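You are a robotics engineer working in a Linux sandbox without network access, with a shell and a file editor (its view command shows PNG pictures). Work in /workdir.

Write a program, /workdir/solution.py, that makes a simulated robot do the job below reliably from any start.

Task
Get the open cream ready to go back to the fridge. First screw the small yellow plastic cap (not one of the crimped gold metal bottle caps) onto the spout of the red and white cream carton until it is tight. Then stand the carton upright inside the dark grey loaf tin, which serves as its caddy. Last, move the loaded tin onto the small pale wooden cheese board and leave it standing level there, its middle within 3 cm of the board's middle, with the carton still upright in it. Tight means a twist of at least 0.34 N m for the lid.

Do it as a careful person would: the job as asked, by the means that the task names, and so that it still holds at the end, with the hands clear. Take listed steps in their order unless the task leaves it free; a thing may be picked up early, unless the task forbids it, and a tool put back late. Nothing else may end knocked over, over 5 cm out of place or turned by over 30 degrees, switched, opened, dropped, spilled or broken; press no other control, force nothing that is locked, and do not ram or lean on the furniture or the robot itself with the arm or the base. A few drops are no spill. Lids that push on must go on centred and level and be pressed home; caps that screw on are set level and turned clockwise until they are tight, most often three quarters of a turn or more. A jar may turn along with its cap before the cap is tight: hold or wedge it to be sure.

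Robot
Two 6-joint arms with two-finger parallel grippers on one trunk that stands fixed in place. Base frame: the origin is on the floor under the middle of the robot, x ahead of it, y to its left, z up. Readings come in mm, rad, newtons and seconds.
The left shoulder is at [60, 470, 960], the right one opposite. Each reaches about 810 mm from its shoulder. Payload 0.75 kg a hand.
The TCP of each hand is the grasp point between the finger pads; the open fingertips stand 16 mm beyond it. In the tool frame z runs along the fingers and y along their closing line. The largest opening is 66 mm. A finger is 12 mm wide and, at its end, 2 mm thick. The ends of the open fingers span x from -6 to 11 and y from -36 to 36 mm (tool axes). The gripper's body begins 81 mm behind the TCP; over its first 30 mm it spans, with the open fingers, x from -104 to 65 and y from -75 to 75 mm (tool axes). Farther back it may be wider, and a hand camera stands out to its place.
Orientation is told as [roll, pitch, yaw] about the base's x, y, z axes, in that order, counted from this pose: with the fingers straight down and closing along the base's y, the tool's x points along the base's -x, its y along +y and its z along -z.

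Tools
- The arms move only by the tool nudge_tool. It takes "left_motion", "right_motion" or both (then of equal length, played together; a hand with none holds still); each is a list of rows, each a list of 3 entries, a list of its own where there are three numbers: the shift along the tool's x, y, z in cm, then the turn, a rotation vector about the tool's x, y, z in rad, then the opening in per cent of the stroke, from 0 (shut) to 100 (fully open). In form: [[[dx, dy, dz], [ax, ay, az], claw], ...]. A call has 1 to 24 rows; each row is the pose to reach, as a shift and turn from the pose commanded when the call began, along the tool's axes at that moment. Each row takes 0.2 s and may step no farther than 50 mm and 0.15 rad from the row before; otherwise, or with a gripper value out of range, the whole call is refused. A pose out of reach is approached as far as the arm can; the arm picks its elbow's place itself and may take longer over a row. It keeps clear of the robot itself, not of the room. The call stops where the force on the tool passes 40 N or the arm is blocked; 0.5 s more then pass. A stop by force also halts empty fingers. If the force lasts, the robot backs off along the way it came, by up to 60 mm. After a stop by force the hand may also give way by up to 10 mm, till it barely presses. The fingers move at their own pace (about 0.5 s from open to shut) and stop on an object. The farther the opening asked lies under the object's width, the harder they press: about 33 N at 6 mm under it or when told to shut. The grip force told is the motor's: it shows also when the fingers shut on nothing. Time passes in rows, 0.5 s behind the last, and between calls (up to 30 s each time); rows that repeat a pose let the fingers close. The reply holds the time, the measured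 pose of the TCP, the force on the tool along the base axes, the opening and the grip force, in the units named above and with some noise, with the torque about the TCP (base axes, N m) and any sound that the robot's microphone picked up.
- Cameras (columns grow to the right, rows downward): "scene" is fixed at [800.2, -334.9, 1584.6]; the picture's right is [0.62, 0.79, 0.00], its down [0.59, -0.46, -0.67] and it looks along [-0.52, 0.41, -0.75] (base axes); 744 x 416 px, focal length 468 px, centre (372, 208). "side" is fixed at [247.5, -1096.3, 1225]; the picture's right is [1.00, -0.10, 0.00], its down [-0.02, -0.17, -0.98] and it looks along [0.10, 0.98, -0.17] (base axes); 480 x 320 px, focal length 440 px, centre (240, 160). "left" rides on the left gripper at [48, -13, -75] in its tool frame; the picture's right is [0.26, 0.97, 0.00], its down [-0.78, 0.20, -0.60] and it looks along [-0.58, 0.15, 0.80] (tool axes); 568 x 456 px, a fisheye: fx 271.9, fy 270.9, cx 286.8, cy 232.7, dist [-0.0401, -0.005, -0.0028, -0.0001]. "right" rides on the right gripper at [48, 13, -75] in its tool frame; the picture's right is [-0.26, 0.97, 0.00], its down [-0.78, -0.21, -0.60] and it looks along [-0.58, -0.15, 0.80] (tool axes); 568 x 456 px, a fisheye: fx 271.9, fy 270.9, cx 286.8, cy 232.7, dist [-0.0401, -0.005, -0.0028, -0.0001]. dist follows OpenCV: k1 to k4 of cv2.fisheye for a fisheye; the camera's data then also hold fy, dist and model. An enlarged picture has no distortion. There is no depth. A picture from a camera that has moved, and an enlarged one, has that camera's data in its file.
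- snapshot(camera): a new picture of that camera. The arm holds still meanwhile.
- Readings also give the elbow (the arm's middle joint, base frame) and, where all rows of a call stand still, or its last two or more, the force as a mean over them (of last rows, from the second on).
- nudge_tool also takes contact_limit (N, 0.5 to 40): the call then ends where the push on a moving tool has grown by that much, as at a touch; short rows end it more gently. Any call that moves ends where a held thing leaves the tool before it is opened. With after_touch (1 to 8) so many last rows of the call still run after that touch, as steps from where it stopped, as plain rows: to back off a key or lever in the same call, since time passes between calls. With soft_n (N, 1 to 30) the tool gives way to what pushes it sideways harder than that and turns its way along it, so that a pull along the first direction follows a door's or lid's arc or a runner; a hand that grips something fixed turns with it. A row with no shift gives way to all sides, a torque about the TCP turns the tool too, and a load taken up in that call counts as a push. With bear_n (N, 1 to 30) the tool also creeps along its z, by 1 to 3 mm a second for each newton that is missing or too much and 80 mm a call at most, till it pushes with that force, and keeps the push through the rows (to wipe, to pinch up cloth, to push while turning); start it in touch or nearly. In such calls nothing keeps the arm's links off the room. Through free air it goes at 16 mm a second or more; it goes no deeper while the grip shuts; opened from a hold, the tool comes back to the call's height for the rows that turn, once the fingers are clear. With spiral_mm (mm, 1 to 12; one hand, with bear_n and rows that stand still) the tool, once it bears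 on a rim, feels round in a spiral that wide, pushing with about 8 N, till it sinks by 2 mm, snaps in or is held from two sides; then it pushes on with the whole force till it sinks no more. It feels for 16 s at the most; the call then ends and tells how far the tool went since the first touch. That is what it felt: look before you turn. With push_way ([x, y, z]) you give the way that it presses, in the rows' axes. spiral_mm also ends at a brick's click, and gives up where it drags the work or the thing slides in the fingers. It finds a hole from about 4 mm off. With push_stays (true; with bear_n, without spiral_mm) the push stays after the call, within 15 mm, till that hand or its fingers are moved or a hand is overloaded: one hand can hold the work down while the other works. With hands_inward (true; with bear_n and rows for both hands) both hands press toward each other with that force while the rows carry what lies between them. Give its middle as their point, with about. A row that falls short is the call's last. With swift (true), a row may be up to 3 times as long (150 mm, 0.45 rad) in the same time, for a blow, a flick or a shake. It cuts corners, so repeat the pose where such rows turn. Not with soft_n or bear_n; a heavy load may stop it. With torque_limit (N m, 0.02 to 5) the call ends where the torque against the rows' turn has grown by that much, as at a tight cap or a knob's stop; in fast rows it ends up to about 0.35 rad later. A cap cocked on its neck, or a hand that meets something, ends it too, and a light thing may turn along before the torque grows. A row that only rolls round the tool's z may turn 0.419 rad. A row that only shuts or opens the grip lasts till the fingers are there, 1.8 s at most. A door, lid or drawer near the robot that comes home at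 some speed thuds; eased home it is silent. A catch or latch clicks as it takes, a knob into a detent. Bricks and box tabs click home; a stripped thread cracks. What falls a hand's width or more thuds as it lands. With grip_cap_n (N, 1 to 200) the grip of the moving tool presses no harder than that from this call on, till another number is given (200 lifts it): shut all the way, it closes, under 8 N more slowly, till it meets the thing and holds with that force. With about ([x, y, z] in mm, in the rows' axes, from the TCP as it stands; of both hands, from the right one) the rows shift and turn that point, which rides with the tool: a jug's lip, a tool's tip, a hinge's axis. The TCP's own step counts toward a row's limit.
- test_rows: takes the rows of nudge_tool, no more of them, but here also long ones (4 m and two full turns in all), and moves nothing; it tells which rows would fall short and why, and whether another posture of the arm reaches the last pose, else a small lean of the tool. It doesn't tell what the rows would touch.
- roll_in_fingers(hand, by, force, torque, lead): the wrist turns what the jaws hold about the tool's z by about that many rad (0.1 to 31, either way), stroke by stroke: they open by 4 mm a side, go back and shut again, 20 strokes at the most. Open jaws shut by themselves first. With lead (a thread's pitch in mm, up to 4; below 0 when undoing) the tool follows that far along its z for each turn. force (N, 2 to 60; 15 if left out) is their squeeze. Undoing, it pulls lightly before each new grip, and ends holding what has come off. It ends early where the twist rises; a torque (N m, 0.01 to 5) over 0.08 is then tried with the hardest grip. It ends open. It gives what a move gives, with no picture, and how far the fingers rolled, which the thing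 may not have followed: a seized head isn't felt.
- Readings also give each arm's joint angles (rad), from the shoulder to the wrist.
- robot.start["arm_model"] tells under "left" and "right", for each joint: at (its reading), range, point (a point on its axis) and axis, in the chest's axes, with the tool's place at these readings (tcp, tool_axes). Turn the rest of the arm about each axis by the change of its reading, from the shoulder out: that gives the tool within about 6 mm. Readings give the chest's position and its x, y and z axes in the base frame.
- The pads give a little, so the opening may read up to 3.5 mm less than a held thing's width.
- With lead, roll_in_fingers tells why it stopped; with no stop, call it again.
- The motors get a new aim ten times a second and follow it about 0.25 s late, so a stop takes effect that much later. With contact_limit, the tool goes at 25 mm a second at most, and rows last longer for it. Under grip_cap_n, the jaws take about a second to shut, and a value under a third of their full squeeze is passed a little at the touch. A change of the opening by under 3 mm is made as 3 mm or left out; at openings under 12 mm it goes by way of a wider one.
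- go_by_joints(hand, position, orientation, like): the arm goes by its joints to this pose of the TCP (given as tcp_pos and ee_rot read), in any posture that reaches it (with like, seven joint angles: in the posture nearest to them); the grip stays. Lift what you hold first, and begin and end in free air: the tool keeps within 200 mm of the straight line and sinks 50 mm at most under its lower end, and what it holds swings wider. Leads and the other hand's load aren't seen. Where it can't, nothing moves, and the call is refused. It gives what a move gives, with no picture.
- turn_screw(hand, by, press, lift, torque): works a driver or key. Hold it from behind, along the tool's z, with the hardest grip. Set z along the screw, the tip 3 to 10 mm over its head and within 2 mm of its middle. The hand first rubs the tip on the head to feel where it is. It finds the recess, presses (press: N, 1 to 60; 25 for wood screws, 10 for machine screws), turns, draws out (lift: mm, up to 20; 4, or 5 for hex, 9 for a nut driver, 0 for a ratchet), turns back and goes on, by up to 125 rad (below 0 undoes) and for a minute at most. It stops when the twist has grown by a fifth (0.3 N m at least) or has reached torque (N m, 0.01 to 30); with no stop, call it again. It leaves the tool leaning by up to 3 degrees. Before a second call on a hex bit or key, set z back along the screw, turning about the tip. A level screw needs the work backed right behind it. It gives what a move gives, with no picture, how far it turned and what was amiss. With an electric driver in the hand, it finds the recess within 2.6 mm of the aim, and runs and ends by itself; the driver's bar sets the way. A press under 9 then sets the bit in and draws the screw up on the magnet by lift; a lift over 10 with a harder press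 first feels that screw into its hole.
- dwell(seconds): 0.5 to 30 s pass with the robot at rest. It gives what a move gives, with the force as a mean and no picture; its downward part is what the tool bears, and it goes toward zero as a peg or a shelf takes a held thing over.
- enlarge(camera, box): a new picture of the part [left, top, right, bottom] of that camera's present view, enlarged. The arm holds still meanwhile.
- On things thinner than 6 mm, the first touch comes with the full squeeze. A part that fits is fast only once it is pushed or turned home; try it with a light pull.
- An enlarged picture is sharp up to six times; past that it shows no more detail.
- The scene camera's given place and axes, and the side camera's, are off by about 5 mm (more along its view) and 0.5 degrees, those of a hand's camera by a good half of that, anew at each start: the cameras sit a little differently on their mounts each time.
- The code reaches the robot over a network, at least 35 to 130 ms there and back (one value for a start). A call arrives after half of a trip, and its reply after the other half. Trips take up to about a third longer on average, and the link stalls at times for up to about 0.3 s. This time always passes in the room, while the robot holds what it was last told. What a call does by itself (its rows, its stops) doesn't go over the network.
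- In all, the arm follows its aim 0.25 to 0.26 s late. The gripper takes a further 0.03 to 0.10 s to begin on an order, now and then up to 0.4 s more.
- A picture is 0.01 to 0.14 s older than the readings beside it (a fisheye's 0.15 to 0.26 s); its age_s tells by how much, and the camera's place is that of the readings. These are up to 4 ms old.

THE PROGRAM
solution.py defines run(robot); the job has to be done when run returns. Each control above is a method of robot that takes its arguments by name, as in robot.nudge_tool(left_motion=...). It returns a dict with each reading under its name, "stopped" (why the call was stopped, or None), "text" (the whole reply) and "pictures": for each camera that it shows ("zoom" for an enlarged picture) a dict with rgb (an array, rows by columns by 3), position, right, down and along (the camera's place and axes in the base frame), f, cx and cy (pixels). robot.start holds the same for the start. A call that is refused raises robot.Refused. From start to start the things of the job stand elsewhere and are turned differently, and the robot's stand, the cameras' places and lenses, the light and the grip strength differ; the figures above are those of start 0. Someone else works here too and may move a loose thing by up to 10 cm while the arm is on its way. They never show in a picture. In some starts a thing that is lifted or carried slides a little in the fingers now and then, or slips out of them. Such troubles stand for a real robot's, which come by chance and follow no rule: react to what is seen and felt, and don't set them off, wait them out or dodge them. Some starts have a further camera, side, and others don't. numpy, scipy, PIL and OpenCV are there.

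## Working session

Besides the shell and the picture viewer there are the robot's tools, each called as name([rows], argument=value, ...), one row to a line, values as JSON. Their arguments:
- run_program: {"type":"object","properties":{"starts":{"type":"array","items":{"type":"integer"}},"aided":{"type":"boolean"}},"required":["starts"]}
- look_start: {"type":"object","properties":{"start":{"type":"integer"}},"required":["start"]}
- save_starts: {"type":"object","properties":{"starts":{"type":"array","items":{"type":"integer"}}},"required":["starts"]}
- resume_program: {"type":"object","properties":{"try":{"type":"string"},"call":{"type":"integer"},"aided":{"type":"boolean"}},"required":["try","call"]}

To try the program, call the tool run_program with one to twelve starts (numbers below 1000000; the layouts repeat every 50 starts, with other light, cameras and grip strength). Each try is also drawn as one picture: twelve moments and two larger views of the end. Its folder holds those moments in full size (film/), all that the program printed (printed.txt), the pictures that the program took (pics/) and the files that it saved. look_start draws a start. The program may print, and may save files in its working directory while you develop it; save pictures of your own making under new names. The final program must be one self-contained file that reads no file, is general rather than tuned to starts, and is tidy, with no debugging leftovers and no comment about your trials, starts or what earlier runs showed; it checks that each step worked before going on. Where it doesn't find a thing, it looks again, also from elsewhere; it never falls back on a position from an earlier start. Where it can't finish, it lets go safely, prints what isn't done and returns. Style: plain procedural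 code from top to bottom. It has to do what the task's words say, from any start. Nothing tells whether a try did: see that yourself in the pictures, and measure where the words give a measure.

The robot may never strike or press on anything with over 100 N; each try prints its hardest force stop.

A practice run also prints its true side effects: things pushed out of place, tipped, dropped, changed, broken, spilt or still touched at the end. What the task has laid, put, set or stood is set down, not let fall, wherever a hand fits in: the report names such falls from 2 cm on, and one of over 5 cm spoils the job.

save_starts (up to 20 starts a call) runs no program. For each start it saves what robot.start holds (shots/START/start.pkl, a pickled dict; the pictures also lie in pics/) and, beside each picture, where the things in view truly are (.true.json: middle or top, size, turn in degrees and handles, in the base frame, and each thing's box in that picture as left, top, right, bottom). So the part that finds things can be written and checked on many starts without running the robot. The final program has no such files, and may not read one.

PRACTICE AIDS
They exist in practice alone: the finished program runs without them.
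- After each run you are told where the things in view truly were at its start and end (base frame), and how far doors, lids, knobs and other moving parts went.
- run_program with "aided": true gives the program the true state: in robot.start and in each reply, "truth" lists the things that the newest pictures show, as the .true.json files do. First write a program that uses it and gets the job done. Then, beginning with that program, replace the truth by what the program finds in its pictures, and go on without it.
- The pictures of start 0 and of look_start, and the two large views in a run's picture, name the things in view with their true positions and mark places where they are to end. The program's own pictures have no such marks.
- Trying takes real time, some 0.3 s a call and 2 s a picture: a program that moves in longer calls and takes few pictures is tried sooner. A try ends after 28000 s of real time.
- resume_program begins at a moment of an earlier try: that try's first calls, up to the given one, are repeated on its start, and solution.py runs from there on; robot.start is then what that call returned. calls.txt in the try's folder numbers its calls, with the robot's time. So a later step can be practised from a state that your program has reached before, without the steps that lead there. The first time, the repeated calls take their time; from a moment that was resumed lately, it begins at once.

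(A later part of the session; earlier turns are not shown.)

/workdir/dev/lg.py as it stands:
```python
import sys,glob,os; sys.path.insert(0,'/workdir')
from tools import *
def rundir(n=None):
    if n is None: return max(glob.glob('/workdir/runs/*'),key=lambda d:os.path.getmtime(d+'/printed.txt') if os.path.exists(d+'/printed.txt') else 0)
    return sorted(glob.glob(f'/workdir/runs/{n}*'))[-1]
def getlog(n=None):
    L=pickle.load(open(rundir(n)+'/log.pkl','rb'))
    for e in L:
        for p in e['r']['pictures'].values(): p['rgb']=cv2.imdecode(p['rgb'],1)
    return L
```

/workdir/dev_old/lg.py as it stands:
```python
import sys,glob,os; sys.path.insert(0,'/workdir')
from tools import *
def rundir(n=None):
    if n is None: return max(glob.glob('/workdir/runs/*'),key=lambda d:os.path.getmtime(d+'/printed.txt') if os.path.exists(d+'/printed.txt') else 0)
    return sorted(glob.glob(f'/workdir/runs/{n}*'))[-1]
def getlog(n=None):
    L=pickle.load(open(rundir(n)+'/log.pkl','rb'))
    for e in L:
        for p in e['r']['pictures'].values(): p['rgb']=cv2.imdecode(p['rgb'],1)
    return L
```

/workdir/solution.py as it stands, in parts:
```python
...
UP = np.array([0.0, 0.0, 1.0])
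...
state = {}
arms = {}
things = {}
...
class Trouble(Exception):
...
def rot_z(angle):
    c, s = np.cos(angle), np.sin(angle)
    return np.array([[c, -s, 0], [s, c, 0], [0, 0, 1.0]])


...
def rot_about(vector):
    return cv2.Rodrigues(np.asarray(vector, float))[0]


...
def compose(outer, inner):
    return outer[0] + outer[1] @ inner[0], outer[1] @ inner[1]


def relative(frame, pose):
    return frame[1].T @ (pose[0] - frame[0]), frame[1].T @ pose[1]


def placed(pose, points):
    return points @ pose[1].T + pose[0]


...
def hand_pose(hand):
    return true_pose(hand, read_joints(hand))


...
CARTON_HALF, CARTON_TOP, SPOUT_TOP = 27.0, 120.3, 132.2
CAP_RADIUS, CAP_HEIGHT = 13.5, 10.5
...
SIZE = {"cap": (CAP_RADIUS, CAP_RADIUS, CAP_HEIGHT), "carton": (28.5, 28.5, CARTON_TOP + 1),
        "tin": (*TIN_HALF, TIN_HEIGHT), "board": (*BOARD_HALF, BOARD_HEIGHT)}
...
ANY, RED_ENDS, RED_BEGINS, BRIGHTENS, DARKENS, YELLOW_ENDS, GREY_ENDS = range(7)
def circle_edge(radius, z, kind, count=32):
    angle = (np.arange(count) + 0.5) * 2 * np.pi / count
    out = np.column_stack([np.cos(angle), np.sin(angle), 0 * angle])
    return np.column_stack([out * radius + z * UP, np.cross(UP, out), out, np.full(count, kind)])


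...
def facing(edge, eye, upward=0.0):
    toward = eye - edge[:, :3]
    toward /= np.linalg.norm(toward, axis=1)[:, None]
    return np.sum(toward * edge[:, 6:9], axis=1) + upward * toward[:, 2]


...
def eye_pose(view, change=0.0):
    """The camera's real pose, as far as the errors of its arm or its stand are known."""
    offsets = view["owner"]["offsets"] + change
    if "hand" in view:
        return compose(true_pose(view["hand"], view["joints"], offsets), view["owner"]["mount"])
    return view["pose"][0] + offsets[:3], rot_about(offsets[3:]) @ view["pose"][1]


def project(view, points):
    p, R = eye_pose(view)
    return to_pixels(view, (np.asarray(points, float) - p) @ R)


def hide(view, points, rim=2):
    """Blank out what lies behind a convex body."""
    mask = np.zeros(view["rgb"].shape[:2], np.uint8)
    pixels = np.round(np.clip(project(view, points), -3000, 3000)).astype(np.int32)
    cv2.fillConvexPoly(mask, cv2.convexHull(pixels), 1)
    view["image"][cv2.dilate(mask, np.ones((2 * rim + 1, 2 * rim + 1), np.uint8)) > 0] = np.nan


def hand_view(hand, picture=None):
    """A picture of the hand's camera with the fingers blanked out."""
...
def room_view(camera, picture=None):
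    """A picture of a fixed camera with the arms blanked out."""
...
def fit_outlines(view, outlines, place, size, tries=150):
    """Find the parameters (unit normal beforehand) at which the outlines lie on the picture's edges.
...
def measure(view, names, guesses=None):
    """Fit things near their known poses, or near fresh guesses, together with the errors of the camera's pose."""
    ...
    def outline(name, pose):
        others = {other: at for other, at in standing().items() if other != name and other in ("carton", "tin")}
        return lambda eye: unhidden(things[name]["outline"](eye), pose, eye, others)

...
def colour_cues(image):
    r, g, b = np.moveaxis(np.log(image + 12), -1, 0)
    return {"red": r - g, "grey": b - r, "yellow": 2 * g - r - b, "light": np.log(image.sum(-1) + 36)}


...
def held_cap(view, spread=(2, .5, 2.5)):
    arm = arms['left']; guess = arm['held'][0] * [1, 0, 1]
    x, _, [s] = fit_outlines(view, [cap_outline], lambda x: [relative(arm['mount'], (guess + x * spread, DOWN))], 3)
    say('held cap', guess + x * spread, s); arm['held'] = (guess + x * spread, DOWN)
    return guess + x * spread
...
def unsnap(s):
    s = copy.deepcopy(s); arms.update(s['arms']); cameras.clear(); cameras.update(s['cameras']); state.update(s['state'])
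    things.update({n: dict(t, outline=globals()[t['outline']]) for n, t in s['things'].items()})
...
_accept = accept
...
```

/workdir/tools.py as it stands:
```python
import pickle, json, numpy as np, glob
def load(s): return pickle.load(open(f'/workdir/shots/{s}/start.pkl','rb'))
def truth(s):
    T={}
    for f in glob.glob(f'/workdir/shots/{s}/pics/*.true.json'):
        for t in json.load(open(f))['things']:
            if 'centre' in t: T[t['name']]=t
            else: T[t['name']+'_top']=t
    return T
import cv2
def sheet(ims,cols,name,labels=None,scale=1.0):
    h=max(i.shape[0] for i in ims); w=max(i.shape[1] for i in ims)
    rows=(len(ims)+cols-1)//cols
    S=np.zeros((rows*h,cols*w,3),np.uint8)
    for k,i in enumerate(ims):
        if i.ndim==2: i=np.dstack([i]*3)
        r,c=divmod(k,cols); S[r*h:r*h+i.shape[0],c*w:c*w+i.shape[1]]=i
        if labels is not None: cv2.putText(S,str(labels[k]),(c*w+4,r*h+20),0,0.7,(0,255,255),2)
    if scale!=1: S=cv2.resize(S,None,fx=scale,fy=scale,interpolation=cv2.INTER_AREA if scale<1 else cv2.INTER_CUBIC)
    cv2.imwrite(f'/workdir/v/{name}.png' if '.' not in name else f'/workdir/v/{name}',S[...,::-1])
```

```bash
cd /workdir && cat > dev/ov.py <<'E'
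import sys; sys.path.insert(0,'/workdir'); sys.path.insert(0,'/workdir/dev')
from lg import *
import solution as S
np.set_printoptions(precision=2,suppress=True,linewidth=200)
def at(L,n,after=False):
    "restore the state before call n (or after its processing) and return its view"
    i=[k for k,e in enumerate(L) if e['n']==n][0]; e=L[i]
    S.unsnap((L[min(i+1,len(L)-1)] if after else e)['snap'])
    S.state['reply']=[x['r'] for x in L[:i+1] if 'left_opening' in x['r']][-1]
    class R: n=0; last={}
    S.state['robot']=R
    h=e['kw'].get('camera','left')
    return S.hand_view(h,e['r']['pictures'][h]) if h in S.arms else S.room_view(h,e['r']['pictures'][h])
def crop(view,c,half,z,pts=(),gain=1.0):
    M=np.array([[z,0,(half-c[0])*z],[0,z,(half-c[1])*z]],float)
    rgb=np.where(np.isnan(view['image'][...,:1]),view['rgb']*[.6,.6,1]+[0,0,50],view['rgb']*gain)
    im=cv2.warpAffine(np.clip(rgb,0,255).astype(np.uint8),M,(int(2*half*z),)*2,flags=cv2.INTER_CUBIC)
    for p in pts:
        q=M@[p[0],p[1],1]
        if np.abs(q).max()<5000: cv2.circle(im,(int(round(q[0])),int(round(q[1]))),1,(0,255,255),-1)
    return im
def outline_px(view,outline,pose):
    e=outline(pose[1].T@(S.eye_pose(view)[0]-pose[0])); return S.project(view,e[:,:3]@pose[1].T+pose[0])
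def overlay(L,n,z=1.0,c=None,half=None,after=True):
    v=at(L,n,after); pts=[]
    for name,t in S.things.items():
        pose=t['pose']
        for h,a in S.arms.items():
            if a['load']==name: pose=S.compose(S.hand_pose(h),a['held'])
        if pose is not None: pts+=list(outline_px(v,t['outline'],pose))
    H,W=v['rgb'].shape[:2]
    return crop(v,c or (W/2,H/2),half or max(H,W)/2,z,pts)
if __name__=='__main__':
    L=getlog(sys.argv[1]); ns=[int(a) for a in sys.argv[2].split(',')]
    cols=min(len(ns),3 if len(ns)!=4 else 2); z=min(1.3,1500/cols/568)
    ims=[cv2.resize(overlay(L,n,z),(int(568*z),)*2) for n in ns]; sheet(ims,cols,'a.jpg',ns)
E
python3 dev/ov.py 018_start12 36,41,27,62,45,57
python3 - <<'E'
from tools import *
for s in range(20):
    T=truth(s); print(s,*[f"{n[-6:]} {T[n]['centre'][:2]} {T[n]['yaw']}" for n in ('loaf tin','cheese board','light cream carton') if n in T])
E
```

```text
0 af tin [359.0, -64.0] 90.0  board [525.0, -41.0] 90.0 carton [491.0, 131.0] 67.0
1 af tin [350.0, -200.0] 90.0  board [494.0, -140.0] 90.0 carton [492.0, 52.0] -22.0
2 af tin [373.0, -174.0] 90.0  board [525.0, -53.0] 90.0 carton [411.0, 125.0] 130.0
3 af tin [374.0, -36.0] 90.0  board [525.0, 7.0] 90.0 carton [502.0, 252.0] 45.0
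4 af tin [355.0, -58.0] 90.0  board [525.0, -114.0] 90.0 carton [538.0, 126.0] 1.0
5 af tin [403.0, -257.0] 90.0  board [554.0, -90.0] 90.0 carton [354.0, 127.0] 84.0
6 af tin [432.0, -30.0] 90.0  board [575.0, -26.0] 90.0 carton [421.0, 172.0] 167.0
7 af tin [364.0, -156.0] 90.0  board [525.0, -108.0] 90.0 carton [335.0, 162.0] -165.0
8 af tin [398.0, -92.0] 90.0  board [552.0, -140.0] 90.0 carton [520.0, 33.0] 177.0
9 af tin [376.0, 116.0] 90.0  board [525.0, 38.0] 90.0 carton [532.0, 307.0] 124.0
10 af tin [369.0, 3.0] 90.0  board [525.0, -70.0] 90.0 carton [362.0, 175.0] -85.0
11 af tin [356.0, -189.0] 90.0  board [525.0, -78.0] 90.0 carton [336.0, 63.0] 123.0
12 af tin [347.0, -123.0] 90.0  board [525.0, -10.0] 90.0 carton [393.0, 64.0] -143.0
13 af tin [349.0, -192.0] 90.0  board [498.0, -90.0] 90.0 carton [438.0, 99.0] 24.0
14 af tin [355.0, -142.0] 90.0  board [525.0, -66.0] 90.0 carton [335.0, 43.0] 80.0
15 af tin [360.0, -82.0] 90.0  board [525.0, -39.0] 90.0 carton [392.0, 126.0] 107.0
16 af tin [377.0, -51.0] 90.0  board [525.0, 33.0] 90.0 carton [517.0, 284.0] -4.0
17 af tin [354.0, -233.0] 90.0  board [525.0, -62.0] 90.0 carton [496.0, 109.0] 137.0
18 af tin [359.0, -208.0] 90.0  board [525.0, -91.0] 90.0 carton [503.0, 216.0] -124.0
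19 af tin [396.0, -180.0] 90.0  board [541.0, -140.0] 90.0 carton [544.0, 23.0] -161.0
```

View /workdir/v/a.jpg

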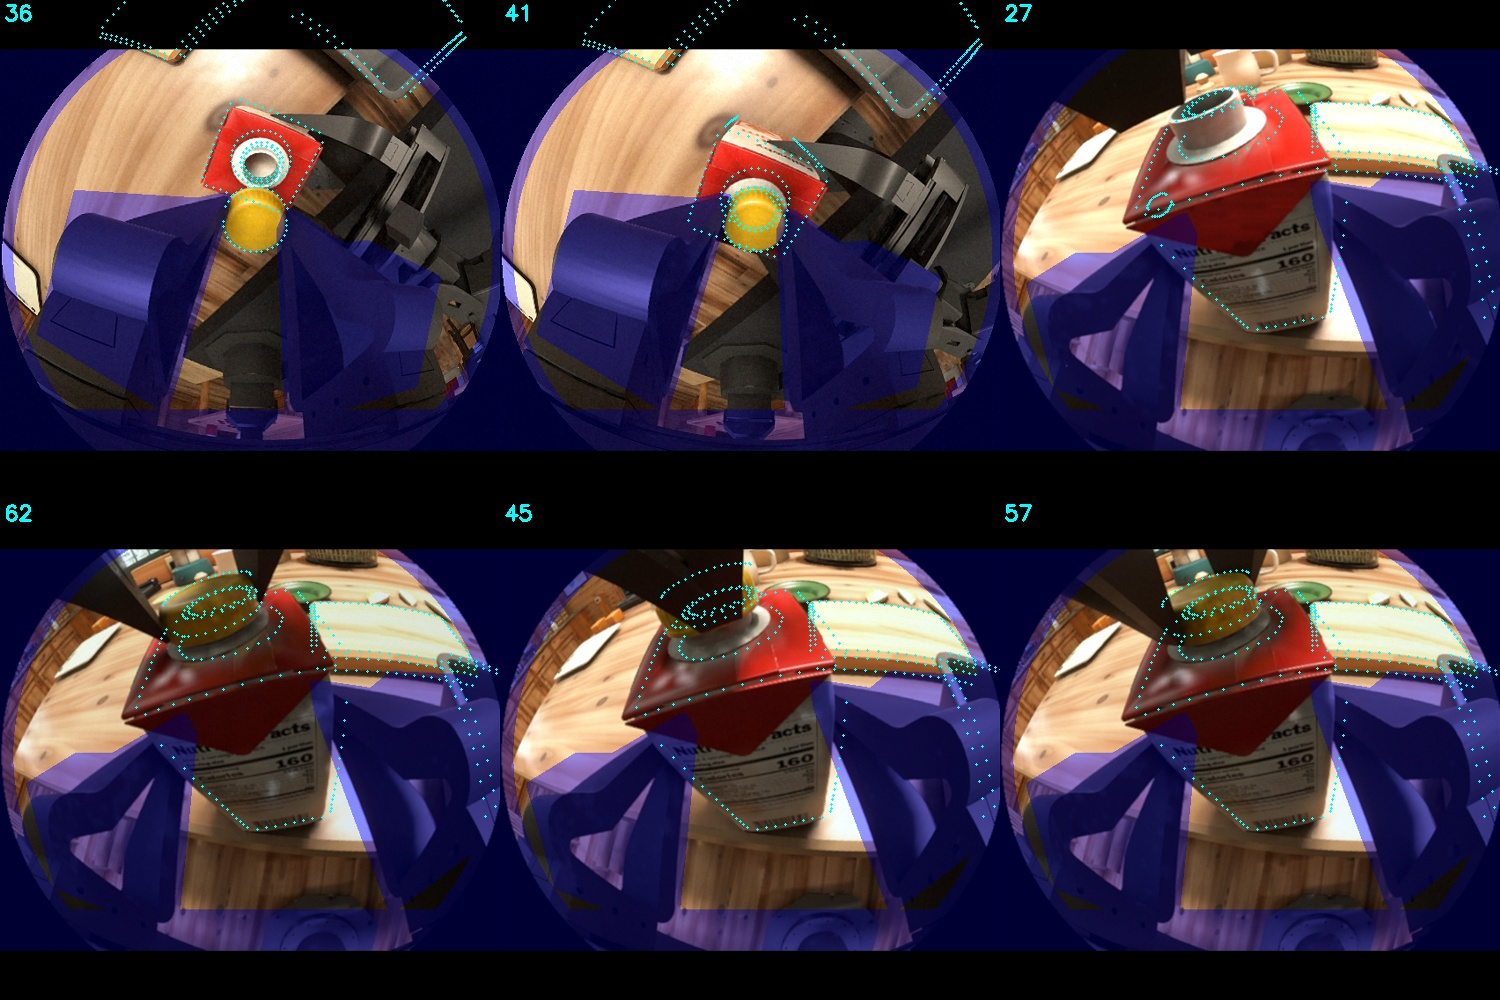

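```bash
cd /workdir && cat > dev/t11.py <<'E'
import sys; sys.path.insert(0,'dev')
from ov import *
from solution import *
L=getlog('018_start12'); ims=[]
for g in (0,1):
    v=at(L,36); held_cap(v)
    hide(v, placed(compose(hand_pose('left'), arms['left']['held']), np.vstack([circle_edge(14.5, z, 0)[:, :3] for z in (-0.5, 11)])))
    r=measure(v,['carton'],{'carton':things['carton']['pose']} if g else None); print(r['score'], r['change'][arms['left']['slots']], r['change'][things['carton']['slots']]); S._accept(r)
    print(relative(hand_pose('left'),things['carton']['pose'])[0])
    ims.append(crop(v,(295,140),90,4,outline_px(v,open_carton_outline,things['carton']['pose'])))
v=at(L,36); eye=eye_pose(v); C=things['carton']['pose']
def pose(x): return C[0]+x[:3]*[5,5,5], rot_about(x[3:]*[.02,.02,.06])@C[1]
x,_,s=fit_outlines(v,[open_carton_outline],lambda x:[relative(eye,pose(x))],6); print(x*[5,5,5,1.15,1.15,3.4],s)
ims.append(crop(v,(295,140),90,4,outline_px(v,open_carton_outline,pose(x))))
sheet(ims,3,'a.jpg',scale=0.7)
E
python3 dev/t11.py
```

```text
{'carton': 0.20120579171703332} [ 0.    0.   -0.   -0.   -0.01  0.   -0.89 -2.28  1.06] [0.31 0.7  0.  ]
[ 18.26  -0.34 177.13]
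{'carton': 0.5296374973413661} [-0.   -0.    0.   -0.    0.   -0.    0.32  0.04 -0.46] [-2.96  6.35 -0.01]
[ 15.92  -0.14 176.75]
[-1.39  4.63 -0.16 -0.7  -0.69 -1.32] [0.4470392420692972]
```

View /workdir/v/a.jpg

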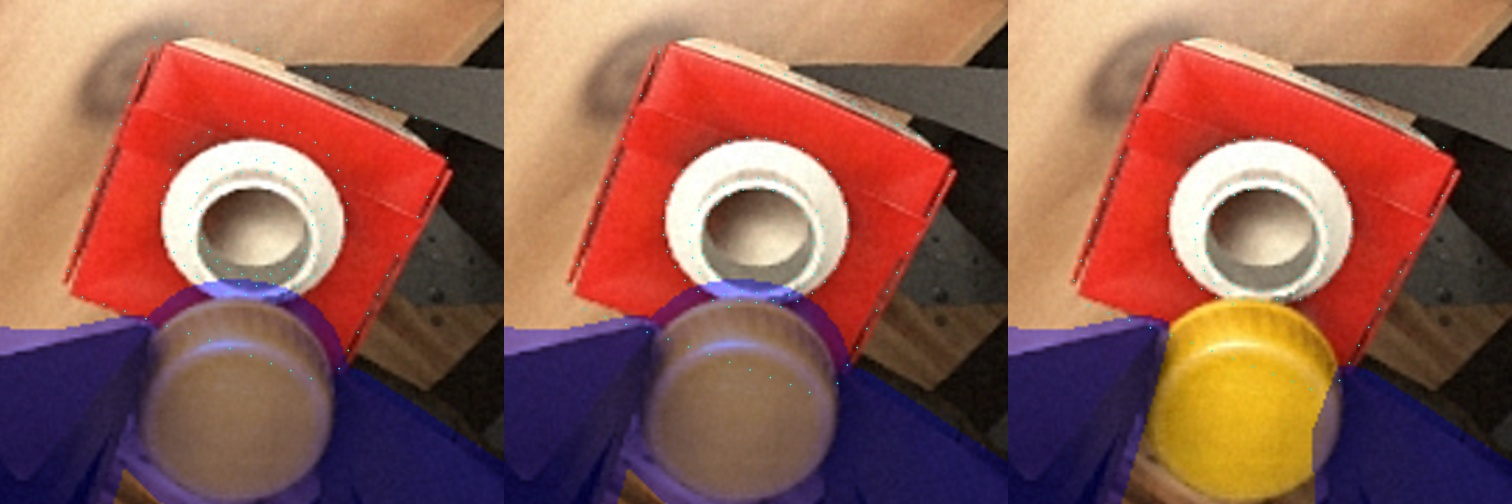

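```bash
cd /workdir && cat > dev/t11.py <<'E'
import sys; sys.path.insert(0,'dev')
from ov import *
from solution import *
L=getlog('018_start12'); ims=[]
for n in (36,41,44):
  for g in (1,2):
    v=at(L,n); 
    if n==36: pass
    held_cap(v)
    cap=compose(hand_pose('left'), arms['left']['held'])
    hide(v, placed(cap, np.vstack([circle_edge(14, z, 0)[:, :3] for z in (-0.5, 11)])),1)
    if g==1:
        r=measure(v,['carton'],{'carton':things['carton']['pose']}); S._accept(r); C=things['carton']['pose']; s=r['score']
    else:
        eye=eye_pose(v); C0=things['carton']['pose']; 
        def pose(x): return C0[0]+x[:3]*[6,6,3], rot_z(.06*x[3])@C0[1]
        x,cov,s=fit_outlines(v,[open_carton_outline],lambda x:[relative(eye,pose(x))],4); C=pose(x)
    cap=compose(hand_pose('left'), arms['left']['held'])
    d=cap[0]-C[0]-SPOUT_TOP*UP
    print(n,g,s,'cap-spout',d,'in tool',hand_pose('left')[1].T@d,arms['left']['held'][0], np.degrees(hand_pose('left')[1][:2,2]))
    if g==2: ims.append(crop(v,(295,150),90,4,np.vstack([outline_px(v,open_carton_outline,C),outline_px(v,cap_outline,cap)])))
sheet(ims,3,'a.jpg',scale=0.7)
E
python3 dev/t11.py
```

```text
36 1 {'carton': 0.5282862054976236} cap-spout [-5.95 11.88 27.69] in tool [-13.29   0.65 -27.68] [ 2.51  0.26 16.99] [0.09 0.09]
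36 2 [0.5244627593583386] cap-spout [-6.01 11.93 27.49] in tool [-13.33   0.68 -27.49] [ 2.51  0.26 16.99] [0.15 0.05]
41 1 {'carton': 0.42496984337198934} cap-spout [ 0.56 -2.81 -0.48] in tool [2.8  0.63 0.47] [ 1.57  0.1  17.66] [0.  0.3]
41 2 [0.41183509381490313] cap-spout [ 1.27 -2.65 -0.17] in tool [ 2.93 -0.09  0.15] [ 1.57  0.1  17.66] [-0.37  0.24]
44 1 {'carton': 0.38325111079288393} cap-spout [ 1.86 -1.9  -1.43] in tool [ 2.49 -0.96  1.41] [ 1.45 -0.03 17.2 ] [-0.32  0.01]
44 2 [0.37503987755253937] cap-spout [ 1.97 -2.   -0.38] in tool [ 2.63 -1.01  0.37] [ 1.45 -0.03 17.2 ] [-0.23 -0.  ]
```

View /workdir/v/a.jpg

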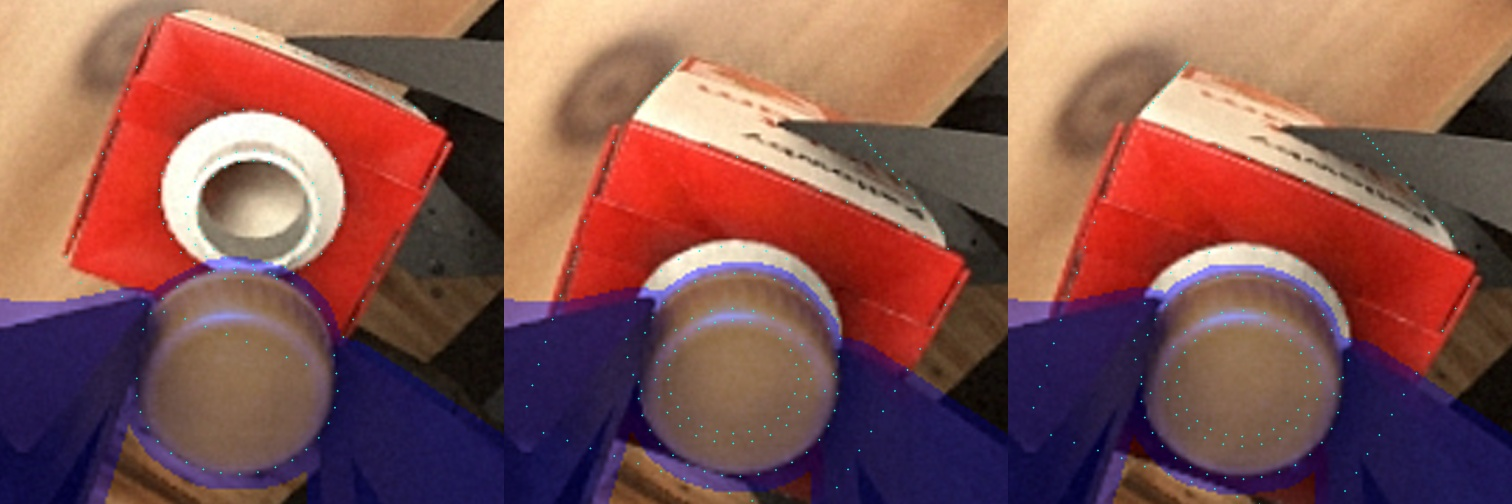

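```bash
cd /workdir && cat > dev/t12.py <<'E'
import sys; sys.path.insert(0,'dev')
from ov import *
from solution import *
def refit_load(view, hand, spread=(3, 3, 4, 0.03, 0.03, 0.03)):
    arm = arms[hand]; p, R = arm["held"]; name=arm['load']; top=SIZE[name][2]*UP
    def held(x):
        turn = R @ rot_about(x[3:] * spread[3:])
        return p + R @ (x[:3] * spread[:3] + top) - turn @ top, turn
    x, _, [score] = fit_outlines(view, [things[name]["outline"]], lambda x: [relative(arm["mount"], held(x))], 6)
    arm["held"] = held(x); print('refit',x*spread,score)
    return score
def cap_height(view):
    pose = compose(hand_pose("right"), arms["right"]["held"])
    eye = relative(pose, eye_pose(view))[0]
    ring = circle_edge(CAP_RADIUS, 0, ANY, 96)
    heights = np.arange(121.0, 142.0, 0.25)
    points = ring[facing(ring, eye - 128 * UP) > 0.3, None, :3] + heights[:, None] * UP
    pixels = project(view, placed(pose, points)).astype(np.float32)
    yellow = np.nan_to_num(colour_cues(cv2.remap(view["image"], pixels, None, cv2.INTER_LINEAR, borderValue=(np.nan,) * 3))["yellow"])
    rise = np.minimum(yellow[:, 8:], yellow[:, 4:-4]+9) - np.maximum(yellow[:, :-8],0)
    good = rise.max(1) > 0.5*rise.max()
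    hs=heights[4:-4][rise.argmax(1)][good]
    print(round(rise.max(),2), good.sum(), np.median(hs), hs)
    return pixels[good,rise.argmax(1)[good]+4]
L=getlog('018_start12'); ims=[]
v=at(L,27); refit_load(v,'right'); H=arms['right']['held']
for n in (27,42,45,49,51,53,55,57,62):
    v=at(L,n); arms['right']['held']=H
    px=cap_height(v)
    ims.append(crop(v,(250,85),85,3,np.vstack([px,outline_px(v,open_carton_outline,compose(hand_pose('right'),H))]) if n==27 else px,1.6))
sheet(ims,3,'a.jpg',scale=0.9)
E
python3 dev/t12.py
```

```text
refit [-0.51  4.52  0.89 -0.02 -0.01  0.02] 0.4790079205436467
0.19 16 135.0 [133.25 133.25 133.5  133.75 136.25 137.25 137.5  133.5  133.25 133.25 133.25 139.25 139.   139.25 139.25 139.  ]
1.08 15 131.5 [132.   131.75 131.75 131.75 131.75 131.75 131.75 131.25 131.5  131.   131.25 131.25 131.25 131.   131.  ]
1.01 15 129.0 [129.5  129.25 130.   129.25 129.   129.   129.25 129.25 129.   128.25 127.75 127.75 127.75 127.5  127.5 ]
1.12 21 127.5 [128.25 128.   128.   128.   127.75 127.75 127.75 127.75 127.75 127.5  127.5  127.5  127.25 127.25 127.25 127.   127.   127.   127.   126.5  126.5 ]
1.1 29 127.25 [128.5  128.   128.   128.   128.   128.   127.75 127.75 127.5  127.5  127.   127.5  127.5  127.5  127.25 127.25 127.   126.75 126.75 126.5  126.5  126.5  126.5  126.5  126.25 126.5  126.25 126.25
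 126.  ]
1.14 19 126.75 [127.   127.   127.25 127.   127.   126.75 127.   127.   126.75 126.75 126.75 126.75 127.   126.75 126.5  126.25 126.25 126.   126.25]
0.89 14 126.0 [127.   127.25 126.   126.   126.   126.   126.   125.75 126.   125.75 125.5  125.25 125.   124.75]
0.9 21 125.75 [125.75 126.25 126.25 125.75 126.   126.   126.   125.75 126.   125.75 125.75 125.75 125.5  125.25 125.25 125.25 125.25 125.5  125.25 124.75 124.75]
0.86 29 125.75 [126.75 126.75 126.25 126.5  126.5  126.5  126.5  126.25 126.   126.25 125.5  125.75 125.5  125.25 125.5  125.5  125.25 125.25 125.5  125.25 125.25 125.25 125.5  125.5  125.   135.25 135.   135.
 134.75]
```

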